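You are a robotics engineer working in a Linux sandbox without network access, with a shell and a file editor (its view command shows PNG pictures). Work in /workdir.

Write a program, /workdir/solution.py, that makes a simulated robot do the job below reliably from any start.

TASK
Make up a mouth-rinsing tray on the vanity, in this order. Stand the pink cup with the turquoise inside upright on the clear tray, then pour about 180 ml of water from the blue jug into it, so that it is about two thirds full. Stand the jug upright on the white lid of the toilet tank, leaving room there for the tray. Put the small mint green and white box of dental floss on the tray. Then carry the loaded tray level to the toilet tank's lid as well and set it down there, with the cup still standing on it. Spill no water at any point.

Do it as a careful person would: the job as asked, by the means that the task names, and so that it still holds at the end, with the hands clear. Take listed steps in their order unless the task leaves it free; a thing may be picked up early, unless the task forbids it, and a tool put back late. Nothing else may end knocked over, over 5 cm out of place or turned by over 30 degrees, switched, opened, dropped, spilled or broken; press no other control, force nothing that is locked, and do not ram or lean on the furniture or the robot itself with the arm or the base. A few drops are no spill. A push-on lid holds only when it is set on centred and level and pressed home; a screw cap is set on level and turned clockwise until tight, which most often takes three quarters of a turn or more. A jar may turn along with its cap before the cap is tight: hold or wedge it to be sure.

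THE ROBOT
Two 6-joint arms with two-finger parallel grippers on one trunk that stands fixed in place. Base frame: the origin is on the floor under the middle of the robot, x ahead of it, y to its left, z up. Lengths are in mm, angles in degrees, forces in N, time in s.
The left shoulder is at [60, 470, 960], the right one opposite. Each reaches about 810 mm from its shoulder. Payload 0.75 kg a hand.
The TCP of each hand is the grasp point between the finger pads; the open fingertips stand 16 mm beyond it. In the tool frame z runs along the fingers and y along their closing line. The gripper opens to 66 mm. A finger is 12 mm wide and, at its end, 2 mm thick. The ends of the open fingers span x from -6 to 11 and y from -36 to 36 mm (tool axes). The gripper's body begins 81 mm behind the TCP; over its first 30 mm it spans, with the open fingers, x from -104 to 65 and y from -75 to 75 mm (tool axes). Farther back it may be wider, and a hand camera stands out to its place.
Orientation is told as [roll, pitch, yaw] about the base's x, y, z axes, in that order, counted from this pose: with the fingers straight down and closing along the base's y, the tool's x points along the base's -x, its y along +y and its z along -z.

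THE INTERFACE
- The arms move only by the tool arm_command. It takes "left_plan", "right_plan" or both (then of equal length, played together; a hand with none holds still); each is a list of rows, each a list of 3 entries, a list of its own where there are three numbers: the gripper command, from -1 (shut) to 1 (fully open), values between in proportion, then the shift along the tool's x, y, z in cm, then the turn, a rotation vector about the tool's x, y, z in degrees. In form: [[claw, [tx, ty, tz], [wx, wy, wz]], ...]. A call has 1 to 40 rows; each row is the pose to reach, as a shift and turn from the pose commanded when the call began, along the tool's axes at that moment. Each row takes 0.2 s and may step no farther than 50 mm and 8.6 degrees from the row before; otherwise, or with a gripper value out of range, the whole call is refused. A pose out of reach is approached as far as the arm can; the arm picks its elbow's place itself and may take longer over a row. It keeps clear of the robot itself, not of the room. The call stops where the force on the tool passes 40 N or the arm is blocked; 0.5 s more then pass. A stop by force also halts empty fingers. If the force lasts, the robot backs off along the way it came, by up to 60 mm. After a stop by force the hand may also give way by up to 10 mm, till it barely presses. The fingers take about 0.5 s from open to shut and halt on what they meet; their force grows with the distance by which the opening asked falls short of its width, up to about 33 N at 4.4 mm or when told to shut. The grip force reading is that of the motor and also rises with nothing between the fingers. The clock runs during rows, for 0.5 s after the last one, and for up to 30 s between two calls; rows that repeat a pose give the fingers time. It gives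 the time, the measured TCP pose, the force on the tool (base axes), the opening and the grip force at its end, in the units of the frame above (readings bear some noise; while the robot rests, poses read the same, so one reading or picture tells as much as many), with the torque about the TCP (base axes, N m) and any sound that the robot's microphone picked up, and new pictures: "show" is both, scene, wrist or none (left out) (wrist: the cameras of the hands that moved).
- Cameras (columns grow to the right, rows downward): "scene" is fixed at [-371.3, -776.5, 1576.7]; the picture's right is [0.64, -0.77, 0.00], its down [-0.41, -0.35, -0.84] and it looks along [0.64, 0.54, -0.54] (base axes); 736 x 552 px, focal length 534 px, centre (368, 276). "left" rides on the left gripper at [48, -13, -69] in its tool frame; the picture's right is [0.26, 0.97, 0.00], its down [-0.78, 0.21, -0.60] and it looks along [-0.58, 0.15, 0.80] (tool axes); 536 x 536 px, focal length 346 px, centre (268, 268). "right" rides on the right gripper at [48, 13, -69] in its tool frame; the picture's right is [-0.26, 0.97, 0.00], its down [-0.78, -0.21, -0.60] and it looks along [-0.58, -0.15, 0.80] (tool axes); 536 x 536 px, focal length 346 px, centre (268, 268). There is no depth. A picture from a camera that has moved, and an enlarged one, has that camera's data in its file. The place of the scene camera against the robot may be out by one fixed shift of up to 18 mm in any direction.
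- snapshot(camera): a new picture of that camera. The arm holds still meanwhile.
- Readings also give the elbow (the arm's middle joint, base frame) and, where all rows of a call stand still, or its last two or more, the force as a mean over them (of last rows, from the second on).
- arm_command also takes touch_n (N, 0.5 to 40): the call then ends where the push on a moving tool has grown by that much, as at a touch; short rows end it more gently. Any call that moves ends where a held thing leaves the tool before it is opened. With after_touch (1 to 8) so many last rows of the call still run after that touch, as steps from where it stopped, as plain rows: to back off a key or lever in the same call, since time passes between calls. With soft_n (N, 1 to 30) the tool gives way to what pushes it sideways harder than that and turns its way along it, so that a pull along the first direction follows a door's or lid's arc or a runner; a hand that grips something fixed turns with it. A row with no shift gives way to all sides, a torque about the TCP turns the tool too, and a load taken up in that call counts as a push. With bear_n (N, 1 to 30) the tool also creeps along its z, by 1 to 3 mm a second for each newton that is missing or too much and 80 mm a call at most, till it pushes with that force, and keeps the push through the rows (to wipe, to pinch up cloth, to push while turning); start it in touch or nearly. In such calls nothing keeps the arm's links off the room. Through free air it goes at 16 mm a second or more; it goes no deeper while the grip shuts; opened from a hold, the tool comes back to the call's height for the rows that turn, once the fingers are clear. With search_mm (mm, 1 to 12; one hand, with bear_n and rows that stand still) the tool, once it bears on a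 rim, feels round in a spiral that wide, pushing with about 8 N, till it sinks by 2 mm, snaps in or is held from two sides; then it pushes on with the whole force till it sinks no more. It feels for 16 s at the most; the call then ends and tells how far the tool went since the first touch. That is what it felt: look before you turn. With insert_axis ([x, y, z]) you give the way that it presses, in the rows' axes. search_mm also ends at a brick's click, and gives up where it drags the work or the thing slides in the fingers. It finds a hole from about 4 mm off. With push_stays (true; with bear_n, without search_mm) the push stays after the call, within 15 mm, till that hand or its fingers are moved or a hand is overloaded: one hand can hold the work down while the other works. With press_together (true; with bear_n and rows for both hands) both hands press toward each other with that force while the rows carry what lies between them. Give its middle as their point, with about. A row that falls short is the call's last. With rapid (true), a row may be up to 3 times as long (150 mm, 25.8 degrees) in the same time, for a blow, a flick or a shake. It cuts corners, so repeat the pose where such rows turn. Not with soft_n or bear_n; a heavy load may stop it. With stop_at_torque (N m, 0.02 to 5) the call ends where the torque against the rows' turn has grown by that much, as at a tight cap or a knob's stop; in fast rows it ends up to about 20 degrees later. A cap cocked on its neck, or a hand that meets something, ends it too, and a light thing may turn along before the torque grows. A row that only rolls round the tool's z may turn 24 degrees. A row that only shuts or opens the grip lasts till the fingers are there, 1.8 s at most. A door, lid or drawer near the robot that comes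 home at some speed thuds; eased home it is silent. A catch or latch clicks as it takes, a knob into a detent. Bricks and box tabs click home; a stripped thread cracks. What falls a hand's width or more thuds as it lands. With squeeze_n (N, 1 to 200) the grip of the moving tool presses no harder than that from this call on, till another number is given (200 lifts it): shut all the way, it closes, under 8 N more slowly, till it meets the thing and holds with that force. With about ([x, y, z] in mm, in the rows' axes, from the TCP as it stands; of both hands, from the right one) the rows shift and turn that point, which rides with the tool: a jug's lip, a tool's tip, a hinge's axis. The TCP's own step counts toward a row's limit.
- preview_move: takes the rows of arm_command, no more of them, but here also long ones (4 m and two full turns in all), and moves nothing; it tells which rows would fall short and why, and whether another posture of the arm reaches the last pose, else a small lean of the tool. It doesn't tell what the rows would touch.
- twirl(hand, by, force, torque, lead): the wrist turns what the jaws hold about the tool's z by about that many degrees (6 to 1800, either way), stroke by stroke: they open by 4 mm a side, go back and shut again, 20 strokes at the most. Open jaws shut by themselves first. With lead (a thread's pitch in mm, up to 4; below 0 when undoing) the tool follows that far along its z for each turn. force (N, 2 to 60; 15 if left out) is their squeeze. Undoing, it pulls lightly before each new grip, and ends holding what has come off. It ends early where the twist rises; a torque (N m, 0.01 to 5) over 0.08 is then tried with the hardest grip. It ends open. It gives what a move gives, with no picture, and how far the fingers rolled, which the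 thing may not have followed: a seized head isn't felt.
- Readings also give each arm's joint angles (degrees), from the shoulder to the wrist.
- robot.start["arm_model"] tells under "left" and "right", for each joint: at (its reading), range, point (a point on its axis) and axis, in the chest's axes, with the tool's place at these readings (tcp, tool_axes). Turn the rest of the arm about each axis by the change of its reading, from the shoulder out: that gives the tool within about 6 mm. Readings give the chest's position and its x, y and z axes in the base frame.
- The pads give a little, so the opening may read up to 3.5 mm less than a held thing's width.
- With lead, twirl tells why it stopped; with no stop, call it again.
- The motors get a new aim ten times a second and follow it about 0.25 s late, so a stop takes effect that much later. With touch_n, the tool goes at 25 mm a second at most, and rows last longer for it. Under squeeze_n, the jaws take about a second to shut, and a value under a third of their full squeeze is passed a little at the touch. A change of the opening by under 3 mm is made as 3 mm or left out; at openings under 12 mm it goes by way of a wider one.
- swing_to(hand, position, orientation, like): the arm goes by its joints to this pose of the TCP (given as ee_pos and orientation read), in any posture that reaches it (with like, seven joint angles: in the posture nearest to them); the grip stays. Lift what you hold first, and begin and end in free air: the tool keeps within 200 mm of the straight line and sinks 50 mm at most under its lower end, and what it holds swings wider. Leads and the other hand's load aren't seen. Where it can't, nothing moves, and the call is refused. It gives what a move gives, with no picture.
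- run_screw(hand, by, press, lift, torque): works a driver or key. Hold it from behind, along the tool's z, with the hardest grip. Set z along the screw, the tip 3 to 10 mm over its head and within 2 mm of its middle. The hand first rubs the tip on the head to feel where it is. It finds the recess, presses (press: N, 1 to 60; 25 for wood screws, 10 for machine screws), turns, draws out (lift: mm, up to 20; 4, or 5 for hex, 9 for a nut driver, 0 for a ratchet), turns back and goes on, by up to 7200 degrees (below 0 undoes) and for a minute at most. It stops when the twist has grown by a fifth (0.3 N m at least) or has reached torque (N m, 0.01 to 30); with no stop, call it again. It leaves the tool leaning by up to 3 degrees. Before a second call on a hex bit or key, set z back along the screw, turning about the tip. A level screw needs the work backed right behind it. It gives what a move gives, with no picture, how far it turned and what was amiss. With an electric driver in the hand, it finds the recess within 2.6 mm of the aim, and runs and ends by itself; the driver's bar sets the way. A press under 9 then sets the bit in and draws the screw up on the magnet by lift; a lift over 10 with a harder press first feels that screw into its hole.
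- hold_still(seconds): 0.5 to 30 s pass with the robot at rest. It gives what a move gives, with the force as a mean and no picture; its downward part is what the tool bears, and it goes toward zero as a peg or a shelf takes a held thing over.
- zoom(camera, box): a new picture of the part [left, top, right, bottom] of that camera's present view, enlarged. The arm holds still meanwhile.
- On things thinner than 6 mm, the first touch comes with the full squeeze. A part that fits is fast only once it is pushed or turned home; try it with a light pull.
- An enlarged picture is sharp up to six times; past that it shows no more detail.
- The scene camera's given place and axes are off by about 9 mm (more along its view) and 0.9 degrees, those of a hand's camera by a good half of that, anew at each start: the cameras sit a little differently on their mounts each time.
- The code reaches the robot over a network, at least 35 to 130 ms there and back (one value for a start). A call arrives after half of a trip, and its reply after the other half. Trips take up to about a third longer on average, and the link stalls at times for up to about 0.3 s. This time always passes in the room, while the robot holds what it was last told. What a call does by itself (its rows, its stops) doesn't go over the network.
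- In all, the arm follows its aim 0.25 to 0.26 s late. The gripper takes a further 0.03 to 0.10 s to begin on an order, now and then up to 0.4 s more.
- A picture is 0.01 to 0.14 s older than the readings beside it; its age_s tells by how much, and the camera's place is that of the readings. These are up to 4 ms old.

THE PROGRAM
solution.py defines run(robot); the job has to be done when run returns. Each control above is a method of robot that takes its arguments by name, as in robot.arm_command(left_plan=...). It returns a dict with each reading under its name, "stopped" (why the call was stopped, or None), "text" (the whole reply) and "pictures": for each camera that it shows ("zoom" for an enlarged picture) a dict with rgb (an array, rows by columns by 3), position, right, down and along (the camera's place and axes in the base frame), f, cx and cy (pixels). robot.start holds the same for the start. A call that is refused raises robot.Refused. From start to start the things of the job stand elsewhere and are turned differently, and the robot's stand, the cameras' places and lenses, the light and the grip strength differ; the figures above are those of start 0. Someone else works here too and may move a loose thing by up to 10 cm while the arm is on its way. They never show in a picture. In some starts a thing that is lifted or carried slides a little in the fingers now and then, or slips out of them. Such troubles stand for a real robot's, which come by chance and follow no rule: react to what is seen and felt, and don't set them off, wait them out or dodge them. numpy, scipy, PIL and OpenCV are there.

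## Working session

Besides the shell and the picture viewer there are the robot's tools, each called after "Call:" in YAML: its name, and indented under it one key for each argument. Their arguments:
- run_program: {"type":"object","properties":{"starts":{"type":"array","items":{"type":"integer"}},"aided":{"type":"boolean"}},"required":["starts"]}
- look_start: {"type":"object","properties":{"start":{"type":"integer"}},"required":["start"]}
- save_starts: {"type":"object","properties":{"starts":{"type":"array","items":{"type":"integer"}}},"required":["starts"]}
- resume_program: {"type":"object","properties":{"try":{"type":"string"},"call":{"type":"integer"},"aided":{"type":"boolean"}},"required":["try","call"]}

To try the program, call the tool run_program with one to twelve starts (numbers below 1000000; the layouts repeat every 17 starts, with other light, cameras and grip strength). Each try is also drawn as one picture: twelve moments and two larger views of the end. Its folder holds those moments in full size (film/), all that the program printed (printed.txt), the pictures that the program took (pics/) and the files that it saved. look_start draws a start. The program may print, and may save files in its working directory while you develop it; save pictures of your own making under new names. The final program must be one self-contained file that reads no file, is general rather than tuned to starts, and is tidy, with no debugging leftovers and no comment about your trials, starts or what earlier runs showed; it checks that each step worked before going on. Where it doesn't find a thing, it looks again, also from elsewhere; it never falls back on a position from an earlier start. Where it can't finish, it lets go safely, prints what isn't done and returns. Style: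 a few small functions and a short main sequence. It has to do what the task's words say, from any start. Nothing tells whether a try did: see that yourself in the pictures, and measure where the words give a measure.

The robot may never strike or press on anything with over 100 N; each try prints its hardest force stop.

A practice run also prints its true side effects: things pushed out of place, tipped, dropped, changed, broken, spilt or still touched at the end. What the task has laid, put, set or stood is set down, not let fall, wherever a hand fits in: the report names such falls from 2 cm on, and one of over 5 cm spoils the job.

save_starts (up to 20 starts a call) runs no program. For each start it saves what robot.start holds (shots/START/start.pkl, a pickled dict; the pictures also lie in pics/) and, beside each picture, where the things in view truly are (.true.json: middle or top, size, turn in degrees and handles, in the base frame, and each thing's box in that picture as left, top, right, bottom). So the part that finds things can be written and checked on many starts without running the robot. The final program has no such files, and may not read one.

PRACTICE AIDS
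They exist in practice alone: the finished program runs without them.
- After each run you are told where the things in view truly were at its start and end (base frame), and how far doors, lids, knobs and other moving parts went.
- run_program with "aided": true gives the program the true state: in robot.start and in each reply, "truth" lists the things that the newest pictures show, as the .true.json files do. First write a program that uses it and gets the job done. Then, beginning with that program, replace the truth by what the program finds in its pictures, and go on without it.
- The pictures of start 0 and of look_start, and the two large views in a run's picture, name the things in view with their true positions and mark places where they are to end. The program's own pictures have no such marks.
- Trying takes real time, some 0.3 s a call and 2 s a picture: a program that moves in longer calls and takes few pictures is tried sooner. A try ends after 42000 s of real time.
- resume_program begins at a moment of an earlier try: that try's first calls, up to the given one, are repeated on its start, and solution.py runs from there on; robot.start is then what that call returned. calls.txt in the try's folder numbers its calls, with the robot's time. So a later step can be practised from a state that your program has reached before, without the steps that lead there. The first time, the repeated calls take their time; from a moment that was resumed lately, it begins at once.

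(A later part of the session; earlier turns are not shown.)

```bash
cd /workdir && cat src/c_sight.py src/d_find.py
```

```text
# ---------------------------------------------------------------- the things

VANITY_TOP = 780.0          # the room's frame is tied to the top of the vanity
VANITY = frame([400, 130, VANITY_TOP])      # about its middle
AROUND = np.array([heading(a) for a in np.arange(0, 360, 5.0)])


def ring(radius, height):
    return radius * AROUND + height * Z


class Vessel:
    """A round, tapering vessel with a rim. Its frame has its origin under the middle of its foot."""

    def __init__(self, name, foot, top, rim, height, bevel, hues, inside):
        self.name, self.foot, self.top, self.rim, self.height, self.hues = name, foot, top, rim, height, hues
        self.inside = inside            # inner radius at the bottom and at the top, and the bottom's height
        self.parts = [np.vstack([ring(foot - bevel, 0), ring(foot, bevel), ring(top, height - 4)]),
                      np.vstack([ring(rim, height - 3), ring(rim, height)])]
        self.points = np.vstack([ring(foot + (rim - foot) * t, height * t)[::4] for t in np.linspace(0, 1, 4)])
        self.flare = np.degrees(np.arctan2(top - foot, height - 4))


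CUP = Vessel("cup", 26.8, 37.3, 38.3, 90, 0.1, [(175, 203), (325, 360)], (25.0, 35.8, 3))
JUG = Vessel("jug", 44.7, 55.6, 59.3, 125, 2.3, [(197, 228)], (42.5, 53.5, 3))
VESSELS = {"cup": CUP, "jug": JUG}


# ---------------------------------------------------------------- seeing

LOOSE = (20, 20, 15, 6, 6, 0.01)            # how far a fit may shift and turn a thing
STANDING = (20, 20, 2, 0.1, 0.1, 0.01)


class View:
    """A picture with its camera's pose and the joint angles that it was taken at."""

    def __init__(self, picture, camera, joints=None):
        self.camera, self.joints, self.focal = camera, joints, picture["f"]
        self.centre = np.array([picture["cx"], picture["cy"]]) - 0.5
        rgb = picture["rgb"].astype(np.float32)
        pale = rgb[(np.ptp(rgb, axis=2) < 0.2 * rgb.max(2)) & (rgb.max(2) > 110)]
        white = np.median(pale, axis=0) if len(pale) > 2000 else np.ones(3, np.float32)
        self.rgb = rgb * (white.mean() / white)
        self.hsv = cv2.cvtColor(cv2.GaussianBlur(self.rgb, (0, 0), 0.7), cv2.COLOR_RGB2HSV)
        self.dark = (self.hsv[..., 2] < 60) & (self.hsv[..., 2] * self.hsv[..., 1] < 16)

    def project(self, points):
        local = apply(inverse(self.camera), points)
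        return self.centre + self.focal * local[..., :2] / np.maximum(local[..., 2:], 1)

    def onto(self, pixels, height):
        """Where the pixels' rays meet a level plane."""
        rays = np.c_[(pixels - self.centre) / self.focal, np.ones(len(pixels))] @ self.camera[:3, :3].T
        return self.camera[:3, 3] + rays * (height - self.camera[2, 3]) / rays[:, 2:]

    def coloured(self, hues):
        hue, saturation, value = np.moveaxis(self.hsv, 2, 0)
        return np.any([(hue >= a) & (hue <= b) for a, b in hues], axis=0) & (saturation > 0.27) & (value > 30)

    def evidence(self, hues):
        """Per pixel: 1 where it has one of the hues, -1 where it has not, 0 where it is too dark to tell."""
        return np.where(self.coloured(hues), 1.0, np.where(self.dark, 0.0, -1.0))


def sample(image, pixels, outside=0.0, order=1):
    return map_coordinates(image, [pixels[..., 1], pixels[..., 0]], order=order, cval=outside, output=float)


def outline(view, parts):
    """Points on the silhouette of a union of convex parts, and their outward normals in the picture."""
    hulls, found = [], []
    for corners in parts:
        pixels = view.project(corners)
        order = cv2.convexHull(pixels.astype(np.float32), returnPoints=False)[:, 0]
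        order = np.r_[order, order[0]]
        sides = np.diff(pixels[order], axis=0)
        lengths = np.linalg.norm(sides, axis=1) + 1e-9
        hulls.append((corners[order], pixels[order[:-1]], sides[:, ::-1] * [1, -1] / lengths[:, None], lengths))
    for corners, _, normals, lengths in hulls:
        ends = np.r_[0, np.cumsum(lengths)]
        marks = np.linspace(0, ends[-1], int(np.clip(ends[-1] / 4, 24, 300)), endpoint=False)
        points = np.stack([np.interp(marks, ends, c) for c in corners.T], axis=1)
        pixels, free = view.project(points), np.ones(len(marks), bool)
        for other, starts, others_normals, _ in hulls:
            if other is not corners:
                free &= ((pixels[:, None] - starts) * others_normals).sum(2).max(1) > 1
        found.append((points[free], normals[np.searchsorted(ends, marks, "right") - 1][free]))
    return np.vstack([f[0] for f in found]), np.vstack([f[1] for f in found])


def edges(view, paint, pixels, normals, reach):
    """Where the paint ends along each normal. Returns the offsets, which were found, which could be seen."""
    offsets = np.arange(-reach - 2, reach + 2.1, 0.5)
    probes = pixels[:, None] + normals[:, None] * offsets[:, None]
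    fall = -2 * gaussian_filter1d(sample(paint, probes), 1.6, axis=1, order=1)
    rows, best = np.arange(len(pixels)), np.clip(fall.argmax(1), 1, len(offsets) - 2)
    before, peak, after = (fall[rows, best + k] for k in (-1, 0, 1))
    at = offsets[best] + 0.25 * (before - after) / np.minimum(before - 2 * peak + after, -1e-6)
    hidden = sample(view.dark, probes, outside=1, order=0) > 0
    seen = ~(hidden & (abs(offsets) <= 2)).any(1)
    found = seen & (peak > 5) & (abs(at) < reach) & ~(hidden & (abs(offsets - at[:, None]) <= 2.5)).any(1)
    return at, found, seen


def fit_outline(view, paint, parts, pose, slack, reaches=(14, 10, 6, 4, 3, 3)):
    """Fit a pose to a silhouette. slack: how far it may shift and turn along its own axes.

    Returns the pose, the information matrix of those six freedoms and the share of the outline that fits.
    """
    start, prior, moved = pose, np.diag(1 / np.square(slack)), np.zeros(6)
    for reach in reaches:
        points, normals = outline(view, [apply(pose, part) for part in parts])
        pixels = view.project(points)
        at, found, seen = edges(view, paint, pixels, normals, reach)
        local = apply(inverse(pose), points)
        nudges = [frame(0.01 * d[:3], turn(0.01 * d[3:])) for d in np.eye(6)]
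        slopes = np.stack([((view.project(apply(pose @ n, local)) - pixels) * normals).sum(1) for n in nudges], 1) * 100
        step = np.zeros(6)
        for _ in range(6):
            weights = found / (1 + ((at - slopes @ step) / (reach / 5)) ** 2) / (reach / 3) ** 2
            information = slopes.T @ (slopes * weights[:, None]) + prior
            step = np.linalg.solve(information, slopes.T @ (weights * at) - prior @ moved)
        moved += step
        pose = start @ frame(moved[:3], turn(moved[3:]))
    fitting = found & (abs(at - slopes @ step) < 1)
    return pose, information, fitting.sum() / max(seen.sum(), 0.35 * len(seen), 20)


def vessel_paint(view, vessel):
    red, green, blue = np.moveaxis(view.rgb, 2, 0)
    return np.maximum(blue - red, 0) if vessel is JUG else abs(green - red)


def best_place(view, evidence, parts, places):
    """The one of the places where the shape has its colour just inside its silhouette and not outside."""
    best, best_score = None, 0.15
    middle = np.mean(parts[0], axis=0)
    for cell in np.unique(places // 100, axis=0):
        near = places[(places // 100 == cell).all(1)]
        near = near[sample(evidence, view.project(near + middle), order=0) > -0.5]
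        if len(near) == 0 or apply(inverse(view.camera), near.mean(0) + middle)[2] < 90:
            continue
        points, normals = outline(view, [part + near.mean(0) for part in parts])
        pixels = view.project(points[::3] + (near - near.mean(0))[:, None])
        inner, outer = (sample(evidence, pixels + k * normals[::3], order=0) for k in (-5, 5))
        scores = np.minimum(inner, -outer).mean(1) + 0.2 * inner.mean(1)
        if scores.max() > best_score:
            best, best_score = near[scores.argmax()], scores.max()
    return best


def sight_vessel(view, vessel, near=VANITY, span=370, slack=LOOSE):
    """The pose and information matrix of a vessel that stands within span of the pose near, or None."""
    steps = np.arange(-span, span + 1, min(5, span / 10))
    places = near[:3, 3] + np.array([[x, y, 0] for x in steps for y in steps])
    place = best_place(view, view.evidence(vessel.hues), vessel.parts, places)
    if place is None:
        return None
    pose, information, share = fit_outline(view, vessel_paint(view, vessel), vessel.parts, frame(place), slack)
    return (pose, information) if share > 0.6 else None


# ---------------------------------------------------------------- calibration

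FINGER_CORNERS = np.array([[7.5, -33.7, 17.2], [7.5, 33.7, 17.2]])    # of the open fingers, in the tool's frame


def finger_corners(arm, views):
    """The pixels of the two fingers' corners, from what stays dark in all views."""
    dark = (np.max([v.rgb.max(2) for v in views], axis=0) < 110).astype(np.uint8)
    labels = cv2.connectedComponents(dark)[1]
    ways = [(0.3, -0.95), (-0.68, -0.73)] if arm.side == "right" else [(0.68, -0.73), (-0.3, -0.95)]
    corners = []
    for border, way in zip((labels[240:400, 0], labels[240:400, -1]), ways):
        rows, columns = np.nonzero(labels == np.bincount(border[border > 0], minlength=1).argmax())
        pixels = np.c_[columns, rows]
        corners.append(pixels[(pixels @ way).argmax()])
    return np.array(corners, float)


def calibrate(arms, views):
    """Fit the arms' errors to their views of the standing cup and jug. Returns the typical misfit."""
    sightings = []
    for (k, arm), (j, vessel) in itertools.product(enumerate(arms), enumerate((CUP, JUG))):
        for view in views[arm.side]:
            if found := sight_vessel(view, vessel):
                spread = np.linalg.inv(found[1])[:5, :5] + np.diag([0.3, 0.3, 0.3, 0.1, 0.1]) ** 2
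                sightings.append((k, j, view.joints, inverse(view.camera) @ found[0], found[0][:2, 3],
                                  np.linalg.cholesky(np.linalg.inv(spread)).T))
    if any(sum(s[:2] == key for s in sightings) < 2 for key in itertools.product((0, 1), (0, 1))):
        return np.inf
    corners = [finger_corners(arm, views[arm.side]) for arm in arms]
    lens = views["left"][0]

    def misfits(values):
        places, errors = values[:4].reshape(2, 2), values[4:].reshape(2, -1)
        rows = []
        for k, j, joints, seen, _, weight in sightings:
            back = inverse(arms[k].pose_at(joints, errors[k]) @ arms[k].lens(errors[k]) @ seen)
            rows.append(weight @ np.r_[apply(back, [*places[j], VANITY_TOP]), np.degrees([-back[1, 2], back[0, 2]])])
        for arm, error, pixels in zip(arms, errors, corners):
            local = apply(inverse(arm.lens(error)), FINGER_CORNERS)
            rows += [(lens.centre + lens.focal * local[:, :2] / local[:, 2:] - pixels).ravel() / 1.5, error / ERROR_SIZE]
        return np.concatenate(rows)

    places = [np.median([s[4] for s in sightings if s[1] == j], axis=0) for j in (0, 1)]
    values = np.concatenate(places + [arm.errors for arm in arms])
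    for loss in ("soft_l1", "cauchy"):
        values = least_squares(misfits, values, loss=loss, f_scale=2.5, max_nfev=30).x
    for arm, errors in zip(arms, values[4:].reshape(2, -1)):
        arm.errors = errors
        for view in views[arm.side]:
            view.camera = arm.pose_at(view.joints) @ arm.lens()
    return np.percentile(np.linalg.norm(misfits(values)[:5 * len(sightings)].reshape(-1, 5), axis=1), 85)
# ---------------------------------------------------------------- telling where things stand

TRAY_SIZE, TRAY_FLOOR = np.array([200.0, 105, 28]), 4.0
TANK_SIZE, TANK_TOP = np.array([222.0, 520]), 720.0
FLOSS_SIZE, FLOSS_LID = np.array([42.0, 18, 48]), 12.0
MINT = [(140, 174)]
HANDLE = np.array([[r, 0, 117] for r in range(66, 90, 4)] + [[87, 0, z] for z in range(45, 117, 6)], float)


def slab(length, width, corner, low, high):
    """Corner points of a box whose upright edges are rounded."""
    flat = corner * AROUND[1::3] + np.sign(AROUND[1::3]) * [length / 2 - corner, width / 2 - corner, 0]
    return np.vstack([flat + low * Z, flat + high * Z])


def grid(length, width, height):
    return np.array([[x * length, y * width, height] for x in np.linspace(-0.5, 0.5, 7) for y in np.linspace(-0.5, 0.5, 7)])


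def from_above(view, image, middle, span, scale):
    """An image laid out on the level plane through middle, scale mm to the cell, x across and y down."""
    steps = scale * np.arange(-round(span / scale), round(span / scale) + 1)
    points = middle + steps[None, :, None] * X + steps[:, None, None] * Y
    return sample(image, view.project(points)).astype(np.float32)


def find_rectangle(views, layer, middle, span, size, yaws, scale):
    """The level rectangle within span of middle that most stands out from what is around it, on all four sides.

    layer: gives an image of a view in which it stands out, and the part to go by. Returns a pose and a score.
    """
    reach = span + np.hypot(*size) / 2 + 8 * scale
    layers = [[from_above(view, a, middle, reach, scale) for a in layer(view)] for view in views]
    count, best = len(layers[0][0]), (-np.inf,)
    half = np.round(np.asarray(size) / 2 / scale).astype(int)
    within = np.hypot(*(np.mgrid[:count, :count] - count // 2)) * scale <= span
    for yaw in yaws:
        spin, sides = cv2.getRotationMatrix2D((count // 2, count // 2), yaw, 1), np.zeros((4, count, count), np.float32)
        for pair in layers:
            image, usable = (cv2.warpAffine(a, spin, (count, count)) for a in pair)
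            usable = cv2.erode(usable, np.ones((7, 7)))
            for k in range(4):
                smooth = cv2.GaussianBlur(np.rot90(image, k).copy(), (0, 0), 4, sigmaY=1.2)
                step = np.roll(smooth, -2, 0) - np.roll(smooth, 2, 0)
                side = cv2.blur(np.rot90(usable, k) * step / np.hypot(step, 1), (int(half[k % 2] * 0.8) * 2 + 1, 1))
                sides[k] += np.rot90(np.roll(side, half[1 - k % 2], 0), -k)
        total = within * np.sqrt(np.maximum(sides / len(layers), 0) + 0.01).mean(0) ** 2
        row, column = np.unravel_index(total.argmax(), total.shape)
        if total[row, column] > best[0]:
            offset = (np.array([column, row, count // 2]) - count // 2) * scale
            best = total[row, column], frame(middle, turn(yaw * Z)) @ frame(offset)
    return best[1], best[0]


def tint_layer(view):
    """How greenish the pale parts of a view are: the clear tray shows by its tint."""
    tint = np.log(view.rgb[..., 1].clip(20) / view.rgb[..., 0].clip(20)).clip(-0.1, 0.1)
    return tint / 0.015, (view.hsv[..., 2] > 100) & (view.hsv[..., 1] < 0.25)


def bright_layer(view):
    fingers = cv2.morphologyEx(view.dark.astype(np.uint8), cv2.MORPH_OPEN, np.ones((9, 9)))
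    return np.log(view.hsv[..., 2].clip(20)) / 0.1, 1 - fingers


def sight_tray(views, near, span):
    rim, yaws = raised(near, TRAY_SIZE[2]), np.arange(-90, 90, 2.0)
    for reach, scale in ((span, 2.0), (6, 0.8)):
        rim, score = find_rectangle(views, tint_layer, rim[:3, 3], reach, TRAY_SIZE[:2], yaws, scale)
        yaws = bearing(rim[:, 0]) + np.arange(-2, 2.1, 0.4)
        print('tray score', score)
    return raised(rim, -TRAY_SIZE[2]) if score > 0.1 else None


def sight_tank(views, near, span):
    edge, score = find_rectangle(views, bright_layer, near[:3, 3] - 5 * Z, span, TANK_SIZE, range(-10, 11), 2.5)
    print('tank score', score)
    return raised(edge, 5) if score > 0.35 else None


def sight_floss(view, near, span):
    """The pose of the foot of the standing floss box, by its mint green lid, or None."""
    lid = [np.vstack([slab(*FLOSS_SIZE[:2], 4, FLOSS_SIZE[2] - FLOSS_LID, FLOSS_SIZE[2] - 2.5),
                      slab(*FLOSS_SIZE[:2] - 4, 3, FLOSS_SIZE[2], FLOSS_SIZE[2])])]
    paint = np.maximum(view.rgb[..., 1] - view.rgb[..., 0], 0)
    count, labels, stats, _ = cv2.connectedComponentsWithStats(view.coloured(MINT).astype(np.uint8))
    for label in sorted(range(1, count), key=lambda k: -stats[k, cv2.CC_STAT_AREA])[:8]:
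        points = view.onto(np.argwhere(labels == label)[:, ::-1], near[2, 3] + FLOSS_SIZE[2] - 4)[:, :2]
        if len(points) < 80 or np.linalg.norm(points.mean(0) - near[:2, 3]) > span + 10:
            continue
        spread, ways = np.linalg.eigh(np.cov(points.T))
        if 8 ** 2 < spread[1] < 18 ** 2:
            guess = frame([*points.mean(0), near[2, 3]], turn(bearing(ways[:, 1]) * Z))
            pose, _, share = fit_outline(view, paint, lid, guess, (8, 8, 0.3, 0.1, 0.1, 20), (8, 6, 4, 3, 3))
            if share > 0.5:
                return pose
    return None


def handle_bearing(views, jug):
    """Which way the standing jug's handle points."""
    bearings = np.arange(-180, 180, 2.0)
    points = np.array([HANDLE @ turn(b * Z).T for b in bearings]) + jug[:3, 3]
    votes = 0
    for view in views:
        evidence = view.evidence(JUG.hues)
        body = view.project(apply(jug, np.vstack(JUG.parts))).astype(np.int32)
        cv2.fillConvexPoly(evidence, cv2.convexHull(body), 0)
        votes += sample(evidence, view.project(points)).mean(1)
    return bearings[gaussian_filter1d(votes, 1, mode="wrap").argmax()]


def sight(name, views, near, span):
    """The pose of a thing that stands within span of the pose near, or None."""
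    if name in ("tray", "tank"):
        return (sight_tray if name == "tray" else sight_tank)(views, near, span)
    if name == "floss":
        poses = [pose for view in views if (pose := sight_floss(view, near, span)) is not None]
    else:
        poses = [found[0] for view in views if (found := sight_vessel(view, VESSELS[name], near, span, STANDING))]
    if not poses:
        return None
    place = frame([*np.median(poses, axis=0)[:2, 3], near[2, 3]])
    yaw = bearing(near[:, 0])
    if name == "floss":
        yaw += wrapped(bearing(poses[-1][:, 0]) - yaw, 180)
    elif name == "jug" and len(views) > 1:
        yaw = handle_bearing(views, place)
    return place @ spun(yaw)


# ---------------------------------------------------------------- measuring water

def bore(vessel, height):
    bottom, top, floor = vessel.inside
    return np.interp(height, (floor, vessel.height), (bottom, top))


def volume(vessel, level):
    """The water (ml) in an upright vessel that is filled to a level."""
    heights = np.linspace(vessel.inside[2], level, 100)
    return np.pi * np.mean(bore(vessel, heights) ** 2) * np.ptp(heights) / 1000


def capacity(angle):
    """The water (ml) that the jug keeps when it is tipped by an angle."""
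    heights = np.linspace(JUG.inside[2], JUG.height, 100)
    radii = bore(JUG, heights)
    chord = np.clip((radii[-1] - (JUG.height - heights) / np.tan(np.radians(angle))) / radii, -1, 1)
    return np.mean(radii ** 2 * (np.arccos(chord) - chord * np.sqrt(1 - chord ** 2))) * np.ptp(heights) / 1000


def brim_angle(water):
    """How far the jug is tipped when this much water just reaches its lip."""
    return brentq(lambda angle: capacity(angle) - np.clip(water, 1, 850), 1, 89)


def water_line(view, vessel, pose):
    """The height at which the far inner wall of a vessel turns grey, or None if it shows no such line."""
    heights = np.arange(vessel.height - 6, 20, -0.25)
    wall = bore(vessel, heights)[:, None, None] * AROUND + heights[:, None, None] * Z
    eye = apply(inverse(pose), view.camera[:3, 3])
    mouth = wall + (eye - wall) * (vessel.height - wall[..., 2:]) / (eye[2] - wall[..., 2:])
    open_to_view = np.linalg.norm(mouth[..., :2], axis=2) < vessel.inside[1] - 3
    grey = (view.rgb[..., 0] + 3) / (view.rgb.max(2) + 10)
    steps = 10 * gaussian_filter1d(sample(grey, view.project(apply(pose, wall))), 4, axis=0, order=1)
    scores = (steps.clip(-0.15, 0.15) * open_to_view).sum(1) / np.maximum(open_to_view.sum(1), 14)
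    print('level', vessel.name, heights[scores.argmax()], scores.max().round(3), np.sort(scores[abs(heights - heights[scores.argmax()]) > 4])[-1].round(3))
    return heights[scores.argmax()] if scores.max() > 0.06 else None


def water_in(views, vessel, near):
    """The water (ml) in a standing vessel, or None."""
    lines = [water_line(view, vessel, found[0]) for view in views if (found := sight_vessel(view, vessel, near, 20))]
    lines = [height for height in lines if height is not None]
    return volume(vessel, np.median(lines)) if lines else None
```

```bash
cd /workdir && cat src/e_plan.py src/f_grip.py
```

```text
# ---------------------------------------------------------------- keeping clear

SHAPES = {      # upright prisms in each thing's own frame: middle, height, half length and width, rounding
    "stand": [((-200, 0), 835, (378, 640), 0)],
    "tank": [((0, 0), 0, (111, 260), 0),                # the tank's lid and, as seen from there,
             ((-170, 820), 60, (300, 480), 0)],         # the vanity,
    "room": [((150, 820), 180, (203, 480), 0),          # the basket and the taps,
             ((165, 820), 310, (203, 480), 0),          # the bottles,
             ((-140, 1200), 310, (310, 110), 0),        # the caddy,
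             ((320, 0), 3000, (200, 2000), 0),          # the wall,
             ((0, -500), 3000, (700, 215), 0)],         # and the shower curtain
    "cup": [((0, 0), 30, (0, 0), 31), ((0, 0), 90, (0, 0), 38.3)],
    "jug": [((0, 0), 125, (0, 0), 59)],
    "handle": [((77, 0), 125, (20, 9), 0)],
    "floss": [((0, 0), 48, (21, 9), 0)],
    "tray": [((0, s * 50), 28, (100, 3), 0) for s in (-1, 1)] + [((s * 97, 0), 28, (3, 52), 0) for s in (-1, 1)],
}
TWINS = {"jug": "handle", "tank": "room"}       # shapes that share a pose


def finger_points(opening, depths=range(0, 76, 15)):
    return np.array([[2.5 + a * (5.5 + 0.33 * d), b * (opening / 2 + out), 17 - d] for d in depths
                     for a in (-1, 0, 1) for b in (-1, 1) for out in (0.08 * d, 2 + 0.33 * d)])


FINGERS_SHUT = finger_points(0)
HAND_BODY = np.array([*itertools.product((-35, 0, 35), range(-75, 76, 25), (-81, -110)),
                      *itertools.product((-104, -70), (-28, 0, 28), (-81, -140)),
                      *itertools.product((40, 65), (-22, 0, 22), (-62, -85)),
                      *itertools.product((-40, 40), (-40, 40), (-160, -230))], float)


def hand_points(pose, opening=OPEN):
    return apply(pose, np.vstack([FINGERS_SHUT + np.sign(FINGERS_SHUT) * Y * opening / 2, HAND_BODY]))


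def arm_points(arm, pose):
    q = arm.joints_for(pose)
    elbow = arm.shoulder + turn(arm.sign * q[0] * Z) @ turn(q[1] * Y) @ [60, 0, 300]
    forearm = np.linspace(apply(pose, [0, 0, -200]), elbow, 6)
    return np.vstack([hand_points(pose), *(forearm + 40 * way for way in (X, Y, Z, -X, -Y, -Z))])


class Room:
    """The two arms, and the poses of the things that they must keep clear of."""

    def __init__(self, robot):
        self.left, self.right = Arm(robot, "left"), Arm(robot, "right")
        self.at = {"stand": frame()}
        self.note("tank", frame([690, -480, TANK_TOP]))     # a rough place to keep clear of and to look at
        self.reserved = np.zeros((0, 3))        # points that the other arm and its load are yet to pass
        self.water = {"cup": 0.0}               # ml, or None while it is not known
        self.surveyed = False

    def note(self, name, pose):
        self.at[name] = self.at[TWINS.get(name, name)] = pose

    def other(self, arm):
        return self.right if arm is self.left else self.left

    def clearance(self, points, ignore=()):
        gaps = []
        for name in self.at.keys() - set(ignore):
            local = apply(inverse(self.at[name]), points)
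            for middle, height, half, radius in SHAPES[name]:
                beyond = abs(local[:, :2] - middle) - half
                sideways = np.hypot(*np.maximum(beyond, 0).T) + np.minimum(beyond.max(1), 0) - radius
                gaps.append(np.maximum(sideways, local[:, 2] - height).min())
        return min(gaps)

    def others_points(self, arm):
        """Points of the other arm and its load."""
        other = self.other(arm)
        load = [apply(other.goal_pose() @ inverse(other.hold.grip), other.hold.load.points)] if other.hold else []
        return np.vstack([arm_points(other, other.goal_pose()), self.reserved, *load])

    def space(self, arm, pose):
        """How far the empty hand at this pose is from everything, the other arm included."""
        between = cdist(arm_points(arm, pose), self.others_points(arm)).min()
        return min(self.clearance(hand_points(pose, arm.opening)), between - 30)


def joint_path(arm, start, end):
    """Joint angles on a straight line from start to end, in rows of a moderate pace."""
    probe = [arm.forward(start + t * (end - start)) for t in np.linspace(0, 1, 12)]
    count = 12 * max(len(line(a, b, 4, 0.8)) for a, b in zip(probe, probe[1:]))
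    return [start + (end - start) * (i + 1) / count for i in eased(count)]


def travel(arm, room, pose):
    """Take the empty hand to a pose through free air, by a higher way where the direct one is not clear."""
    here = arm.goal_pose()
    need = min(25, *(room.space(arm, p) - 2 for p in (here, pose)))
    home = np.array([arm.sign * bearing(pose[:3, 3] + here[:3, 3] - 2 * arm.shoulder), -12, 85, 0, 95, 0])
    exits, entries = ([[]] + [[arm.joints_for(p)] for p in (raised(end, 50), backed(end, 60), raised(end, 110))
                              if arm.leeway(p) > -2] for end in (here, pose))
    for middle, first, last in itertools.product(([], [home]), exits, entries):
        stops = [arm.goal, *first, *middle, *last, arm.joints_for(pose)]
        path = [q for a, b in zip(stops, stops[1:]) for q in joint_path(arm, a, b)]
        if all(room.space(arm, arm.pose_at(q)) >= need for q in path):
            arm.sag, arm.drag = np.zeros(6), 0.0
            return arm.follow(path)
    raise Trouble(f"no clear way for the {arm.side} arm")


def park(arm, room):
    """Take the hand out of the way, if it is empty."""
    pose = frame([300, -430 * arm.sign, 1080], DOWN)
    if not arm.hold and apart(pose, arm.goal_pose()) > 5:
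        travel(arm, room, pose)


# ---------------------------------------------------------------- looking

LOOKS = {       # what to have in the picture, from how many places, at which elevations and distances
    "cup": (CUP.points, 2, (50, 62), (240,)),
    "jug": (np.vstack([JUG.points, ring(95, 100)[::4]]), 3, (45, 56), (300,)),
    "floss": (grid(110, 110, 40), 2, (60, 75), (230,)),
    "tray": (grid(230, 150, 28), 2, (70, 88), (240, 280)),
    "tank": (grid(260, 560, 0), 3, (55, 75), (420, 480)),
}
SEARCH = [frame([x, y, VANITY_TOP]) for x, y in ((335, -10), (300, 200), (530, 0), (300, 380), (450, 200))]


def in_sight(arm, pose, points, blockers):
    """The share of the points that the hand's camera has in its picture, behind neither a finger nor a blocker."""
    eye, local = arm.lens()[:3, 3], apply(inverse(pose), points)
    seen = apply(inverse(arm.lens()), local)
    share = (np.copysign(OPEN / 2, local[:, 1] - eye[1]) - eye[1]) / (local[:, 1] - eye[1] + 1e-9)
    passes = eye + share[:, None] * (local - eye)
    hidden = (passes[:, 2] < 22) & (passes[:, 0] < 14 + 0.6 * (17 - passes[:, 2]))
    blockers, far = apply(inverse(pose), blockers) - eye, np.linalg.norm(local - eye, axis=1, keepdims=True)
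    along = (local - eye) / far @ blockers.T
    hidden |= ((np.sum(blockers ** 2, axis=1) - along ** 2 < 14 ** 2) & (along > 0) & (along < far)).any(1)
    return np.mean((abs(seen[:, :2]).max(1) < 0.73 * seen[:, 2]) & ~hidden)


def outlooks(arm, room, target, bearings, elevations, distances):
    """Free poses within reach that have the target in the open part of the hand camera's picture."""
    lens = arm.lens()
    gaze = axes(lens[:3, :3] @ [0, -0.3, 1], X)
    rolls = np.array([spun(roll) @ frame(rotation=gaze.T) @ frame(-lens[:3, 3]) for roll in range(0, 360, 20)])
    for b, e, distance in itertools.product(bearings, elevations, distances):
        away = np.cos(np.radians(e)) * heading(b) + np.sin(np.radians(e)) * Z
        poses = frame(target + distance * away, axes(-away, heading(b + 90))) @ rolls
        q = abs(arm.joints_for(poses))
        for pose in poses[(arm.leeway(poses) > 5) & (q[:, 3] < 85) & (q[:, 5] < 135)]:
            if room.space(arm, pose) > 35:
                yield pose


def survey(arm, room, points, count, elevations, distances, bearings=range(0, 360, 30)):
    """Pictures that show the points well, from postures that differ as much as can be."""
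    poses = list(outlooks(arm, room, points.mean(0), bearings, elevations, distances))
    if not poses:
        return []
    other = room.other(arm)
    blockers = arm_points(other, other.goal_pose())
    shares = np.array([in_sight(arm, pose, points, blockers) for pose in poses])
    poses = np.array(poses)[shares >= shares.max() - 0.05 * count]
    postures = arm.joints_for(poses)
    chosen, weighted = [abs(postures - arm.goal).max(1).argmin()], postures * [1, 1.5, 1, 1, 1.5, 0.4]
    while len(chosen) < count:
        chosen.append(cdist(weighted, weighted[chosen]).min(1).argmax())
    views = []
    while chosen:
        nearest = min(chosen, key=lambda i: abs(postures[i] - arm.goal).max())
        chosen.remove(nearest)
        travel(arm, room, poses[nearest])
        views.append(arm.look())
    return views


def find(arm, room, name):
    """Look for a thing where it was last seen, then elsewhere, and note its pose. Returns the views of it."""
    park(room.other(arm), room)
    points, count, elevations, distances = LOOKS[name]
    places = [room.at[name]] * 2 + SEARCH if name in room.at else SEARCH[name == "floss":] + SEARCH[:1]
    for tries in range(len(places)):
        near = places.pop(0)
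        views = survey(arm, room, apply(near, points), count + (tries > 0), elevations, distances)
        if views and (pose := sight(name, views, near, 170)) is not None:
            room.note(name, pose)
            if apart(pose, near) < 70:
                return views
            places.insert(0, pose)
    raise Trouble(f"the {name} is not to be seen")


def get_bearings(room):
    """Calibrate both arms on the cup and the jug, wherever these stand, and find the other things."""
    arms = room.left, room.right
    views = {arm.side: [arm.look()] for arm in arms}
    for _ in range(4):
        for vessel in (CUP, JUG):
            if found := [f for view in views["left"] + views["right"] if (f := sight_vessel(view, vessel))]:
                room.note(vessel.name, upright(found[-1][0], VANITY_TOP))
        points = np.vstack([apply(room.at[name], vessel.points) if name in room.at else apply(VANITY, grid(400, 500, 0))
                            for name, vessel in VESSELS.items()])
        for arm in arms:
            park(room.other(arm), room)
            views[arm.side] = survey(arm, room, points, 6, (45, 60, 75, 88), (250, 330))
        misfit = calibrate(arms, views)
        print('misfit', misfit)
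        if misfit < 5:
            break
    else:
        raise Trouble("the pictures of the cup and the jug do not agree")
    for name in VESSELS:
        if (pose := sight(name, views["left"] + views["right"], room.at[name], 100)) is not None:
            room.note(name, pose)
    for arm, name in ((room.right, "tank"), (room.right, "tray"), (room.left, "floss")):
        find(arm, room, name)
    room.surveyed = True
# ---------------------------------------------------------------- gripping and carrying

STANDOFF = 70.0     # how far back from a grip the hand stops to look


def wall_grips(place, flare, pitches, depth):
    """Ways to pinch a wall that faces +x and leans out by flare, at a place that lies depth under its rim.

    The hand is pitched along the wall, with the middle of the fingers' touch at that place.
    """
    out, up = turn(flare * Y) @ X, turn(flare * Y) @ Z
    for pitch, flip in itertools.product(sorted({*pitches, *np.negative(pitches)}), (1, -1)):
        down = -turn(pitch * out) @ up
        rotation = axes(down, flip * np.cross(out, down))
        middle = 2.5 * rotation[1, 0] + np.clip(17 * down[1], -4.5, 4.5) + 0.9 * depth * down[1] / down[2]
        yield frame(place - middle * Y, rotation)


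def rim_grips(vessel, radius, depth, pitches, step):
    grips = list(wall_grips(np.array([radius, 0, vessel.height - depth]), vessel.flare, pitches, depth))
    return [spun(around) @ grip for around in range(0, 360, step) for grip in grips]


@dataclass
class Load:
    """How a thing is carried."""
    name: str
    grips: list             # the hand's possible poses in the thing's frame
    opening: float
    squeeze: float
    widths: tuple           # what the fingers' opening may read while they hold it
    points: np.ndarray
    along: tuple = ()       # what goes with it


@dataclass
class Hold:
    """A load in a hand."""
    load: Load
    grip: np.ndarray        # the hand's pose in the load's frame
    origin: np.ndarray      # where the load was taken from
    parts: dict             # the poses, in the load's frame, of all that is carried


CUP_LOAD = Load("cup", rim_grips(CUP, 35, 6, (0, 15, 30), 20), 26, 20, (0.8, 12), CUP.points)
JUG_LOAD = Load("jug", rim_grips(JUG, 50, 14, range(25, 46, 5), 10), 32, 200, (1.5, 14),
                np.vstack([JUG.points, HANDLE[::3] + 8 * X]), ("handle",))
FLOSS_LOAD = Load("floss", [spun(90) @ grip for grip in wall_grips(32 * Z, 0, (0, 15, 30, 45), 0)],
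                  40, 15, (12, 24), slab(*FLOSS_SIZE[:2], 4, 0, FLOSS_SIZE[2])[::2])
TRAY_LOAD = Load("tray", [spun(around) @ grip for around in (90, 270) for along in (-6, 0, 6)
                          for grip in wall_grips(np.array([50, along, 26]), 10, (10, 15, 25, 35), 0)],
                 18, 200, (-1, 8), grid(*TRAY_SIZE), ("cup", "floss"))


def comfort(arm, room, load, grip, route):
    """The least that is to spare with the load along a route: degrees of a joint, or mm from other things."""
    hands, carried = route @ grip, (load.name, *load.along)
    if abs(np.diff(arm.joints_for(hands), axis=0)).max() > 180:
        return -np.inf
    return min(arm.leeway(hands).min(),
               room.clearance(np.vstack([hand_points(pose, load.opening / 2) for pose in hands]), carried),
               room.clearance(np.vstack([apply(p, load.points) for p in route if tilt(p) < 5]), (*carried, "tank")))


def in_steps(poses):
    return np.array([poses[0]] + [p for a, b in zip(poses, poses[1:]) for p in line(a, b, 25, 8)])


def open_grips(arm, room, load, start):
    """The grips that the hand can get to with the load standing at start."""
    poses = start @ np.array(load.grips)
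    for k in np.flatnonzero(np.minimum(arm.leeway(poses), arm.leeway(backed(poses, STANDOFF))) > 0):
        points = [hand_points(backed(poses[k], by), opening) for by, opening in
                  ((0, load.opening), (25, load.opening), (STANDOFF, OPEN))]
        if room.clearance(np.vstack(points), [load.name]) > 2:
            yield load.grips[k]


def carried_pose(arm):
    return arm.goal_pose() @ inverse(arm.hold.grip)


def plan(arm, room, load, ways):
    """The most comfortable grip and route, or None. ways(start, grip) gives the routes to choose from."""
    def merit(spare, grip):
        return min(spare, 16) + 0.3 * tilt(grip) if spare > (-4 if arm.hold else 0) else -np.inf

    start = carried_pose(arm) if arm.hold else room.at[load.name]
    grips = [arm.hold.grip] if arm.hold else open_grips(arm, room, load, start)
    options = [(grip, np.array([start, *route])) for grip in grips for route in ways(start, grip)]
    if not options:
        return None
    leeways = arm.leeway(np.vstack([route @ grip for grip, route in options])).reshape(len(options), -1).min(1)
    best, best_merit = None, -np.inf
    for leeway, (grip, route) in sorted(zip(leeways, options), key=lambda o: -merit(o[0], o[1][0]) - o[0] / 50):
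        if merit(leeway, grip) > best_merit + 1 and merit(comfort(arm, room, load, grip, route), grip) > best_merit + 1:
            if (value := merit(comfort(arm, room, load, grip, in_steps(route)), grip)) > best_merit:
                best, best_merit = (grip, route), value
    return best


def route_for(arm, room, ways):
    if found := plan(arm, room, arm.hold.load, ways):
        return found[1]
    raise Trouble(f"no way to carry the {arm.hold.load.name}")


def ways_to(ends, rises=(45, 115)):
    """Routes that go up, across at one height above the vanity, and down to one of the ends."""
    return lambda start, grip: ([upright(start, VANITY_TOP + rise), upright(end, VANITY_TOP + rise), end]
                                for rise in rises for end in ends)


def holds(arm):
    return arm.hold.load.widths[0] < arm.width() < arm.hold.load.widths[1]


def carry(arm, *poses, step=15):
    """Take the load along straight lines through the poses."""
    arm.move(*(np.array(poses) @ arm.hold.grip), step=step, swing=step / 5)
    arm.learn()
    if not holds(arm):
        raise Trouble(f"the {arm.hold.load.name} is not in the fingers")


def approach(arm, room, load, ways):
    """Bring the hand close to a thing that is still where it was seen. Returns the grip and the thing's pose."""
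    park(room.other(arm), room)
    mark = "cup" if load.name == "tray" else load.name        # from close by the tray is told by the cup on it
    for _ in range(3):
        if not (found := plan(arm, room, load, ways)):
            raise Trouble(f"no way to take the {load.name}")
        grip, start = found[0], room.at[load.name]
        travel(arm, room, backed(start @ grip, STANDOFF))
        arm.learn()
        seen = sight(mark, [arm.look()], room.at[mark], 20)
        print('approach', load.name, 180 - tilt(grip), None if seen is None else (seen[:3, 3] - room.at[mark][:3, 3]).round(1))
        if seen is not None and apart(seen, room.at[mark]) < 12:
            return grip, seen @ inverse(room.at[mark]) @ start
        for name in {mark, load.name}:
            find(arm, room, name)
    raise Trouble(f"the {load.name} is not where it was seen")


def take(arm, room, load, ways):
    """Grip a thing so that one of the ways is open to it, and lift it. Does nothing if it is held already."""
    if arm.hold:
        return
    grip, start = approach(arm, room, load, ways)
    arm.grip(load.opening)
    arm.move(backed(start @ grip, 25), step=12)
    arm.learn()
    arm.move(start @ grip, step=8)
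    arm.settle()
    arm.grip(0, load.squeeze)
    print('width', arm.width())
    back = inverse(room.at[load.name])
    arm.hold = Hold(load, grip, start, {name: back @ room.at.pop(name) for name in (load.name, *load.along)})
    carry(arm, raised(start, 40), step=8)


def draw_back(arm, opening):
    arm.grip(opening)
    arm.move(backed(arm.goal_pose(), STANDOFF), step=12)
    arm.grip(OPEN)


def release(arm, room):
    """Open the fingers, draw them back and note where the load was left."""
    hold, arm.hold = arm.hold, None
    left_at = arm.pose() @ inverse(hold.grip)
    base = VANITY_TOP if left_at[2, 3] > VANITY_TOP - 30 else TANK_TOP
    for name, part in hold.parts.items():
        room.at[name] = upright(left_at, base) @ part
    draw_back(arm, hold.load.opening)


def put(arm, room, route):
    """Carry the load along a route, lower it at the end until it stands, and let go."""
    carry(arm, *route[1:-1])
    for height in (30, 14):
        carry(arm, raised(route[-1], height), step=8)
    for depth in range(-6, 40, 4):
        arm.move(raised(route[-1], -depth) @ arm.hold.grip, step=6)
        print('lower', depth, arm.miss().round(1))
        if arm.miss()[2] > 7:
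            arm.relax()
            return release(arm, room)
    raise Trouble(f"nothing to stand the {arm.hold.load.name} on")


def refit(arm, view, vessel):
    """Correct the grip by where a view shows a vessel that the arm carries. Tells whether it did."""
    hand, part, paint = arm.pose(), arm.hold.parts[vessel.name], vessel_paint(view, vessel)
    swings = [frame(rotation=turn(by * way)) for way in (X, Y) for by in (-6, 6)]
    fits = [fit_outline(view, paint, vessel.parts, hand @ swing @ inverse(arm.hold.grip) @ part, LOOSE)
            for swing in (frame(), *swings)]
    pose, _, share = max(fits, key=lambda fit: fit[2])
    print('refit', vessel.name, [round(f[2], 2) for f in fits], 'tilt', round(tilt(pose), 1), 'was', round(tilt(hand @ inverse(arm.hold.grip) @ part), 1), (pose - hand @ inverse(arm.hold.grip) @ part)[:3, 3].round(1), 'w', arm.width())
    if share < 0.55:
        return False
    believed = hand @ inverse(arm.hold.grip) @ part
    arm.hold.grip = part @ inverse(frame(pose[:3, 3], axes(pose[:3, 2], believed[:3, 0]))) @ hand
    return True
```

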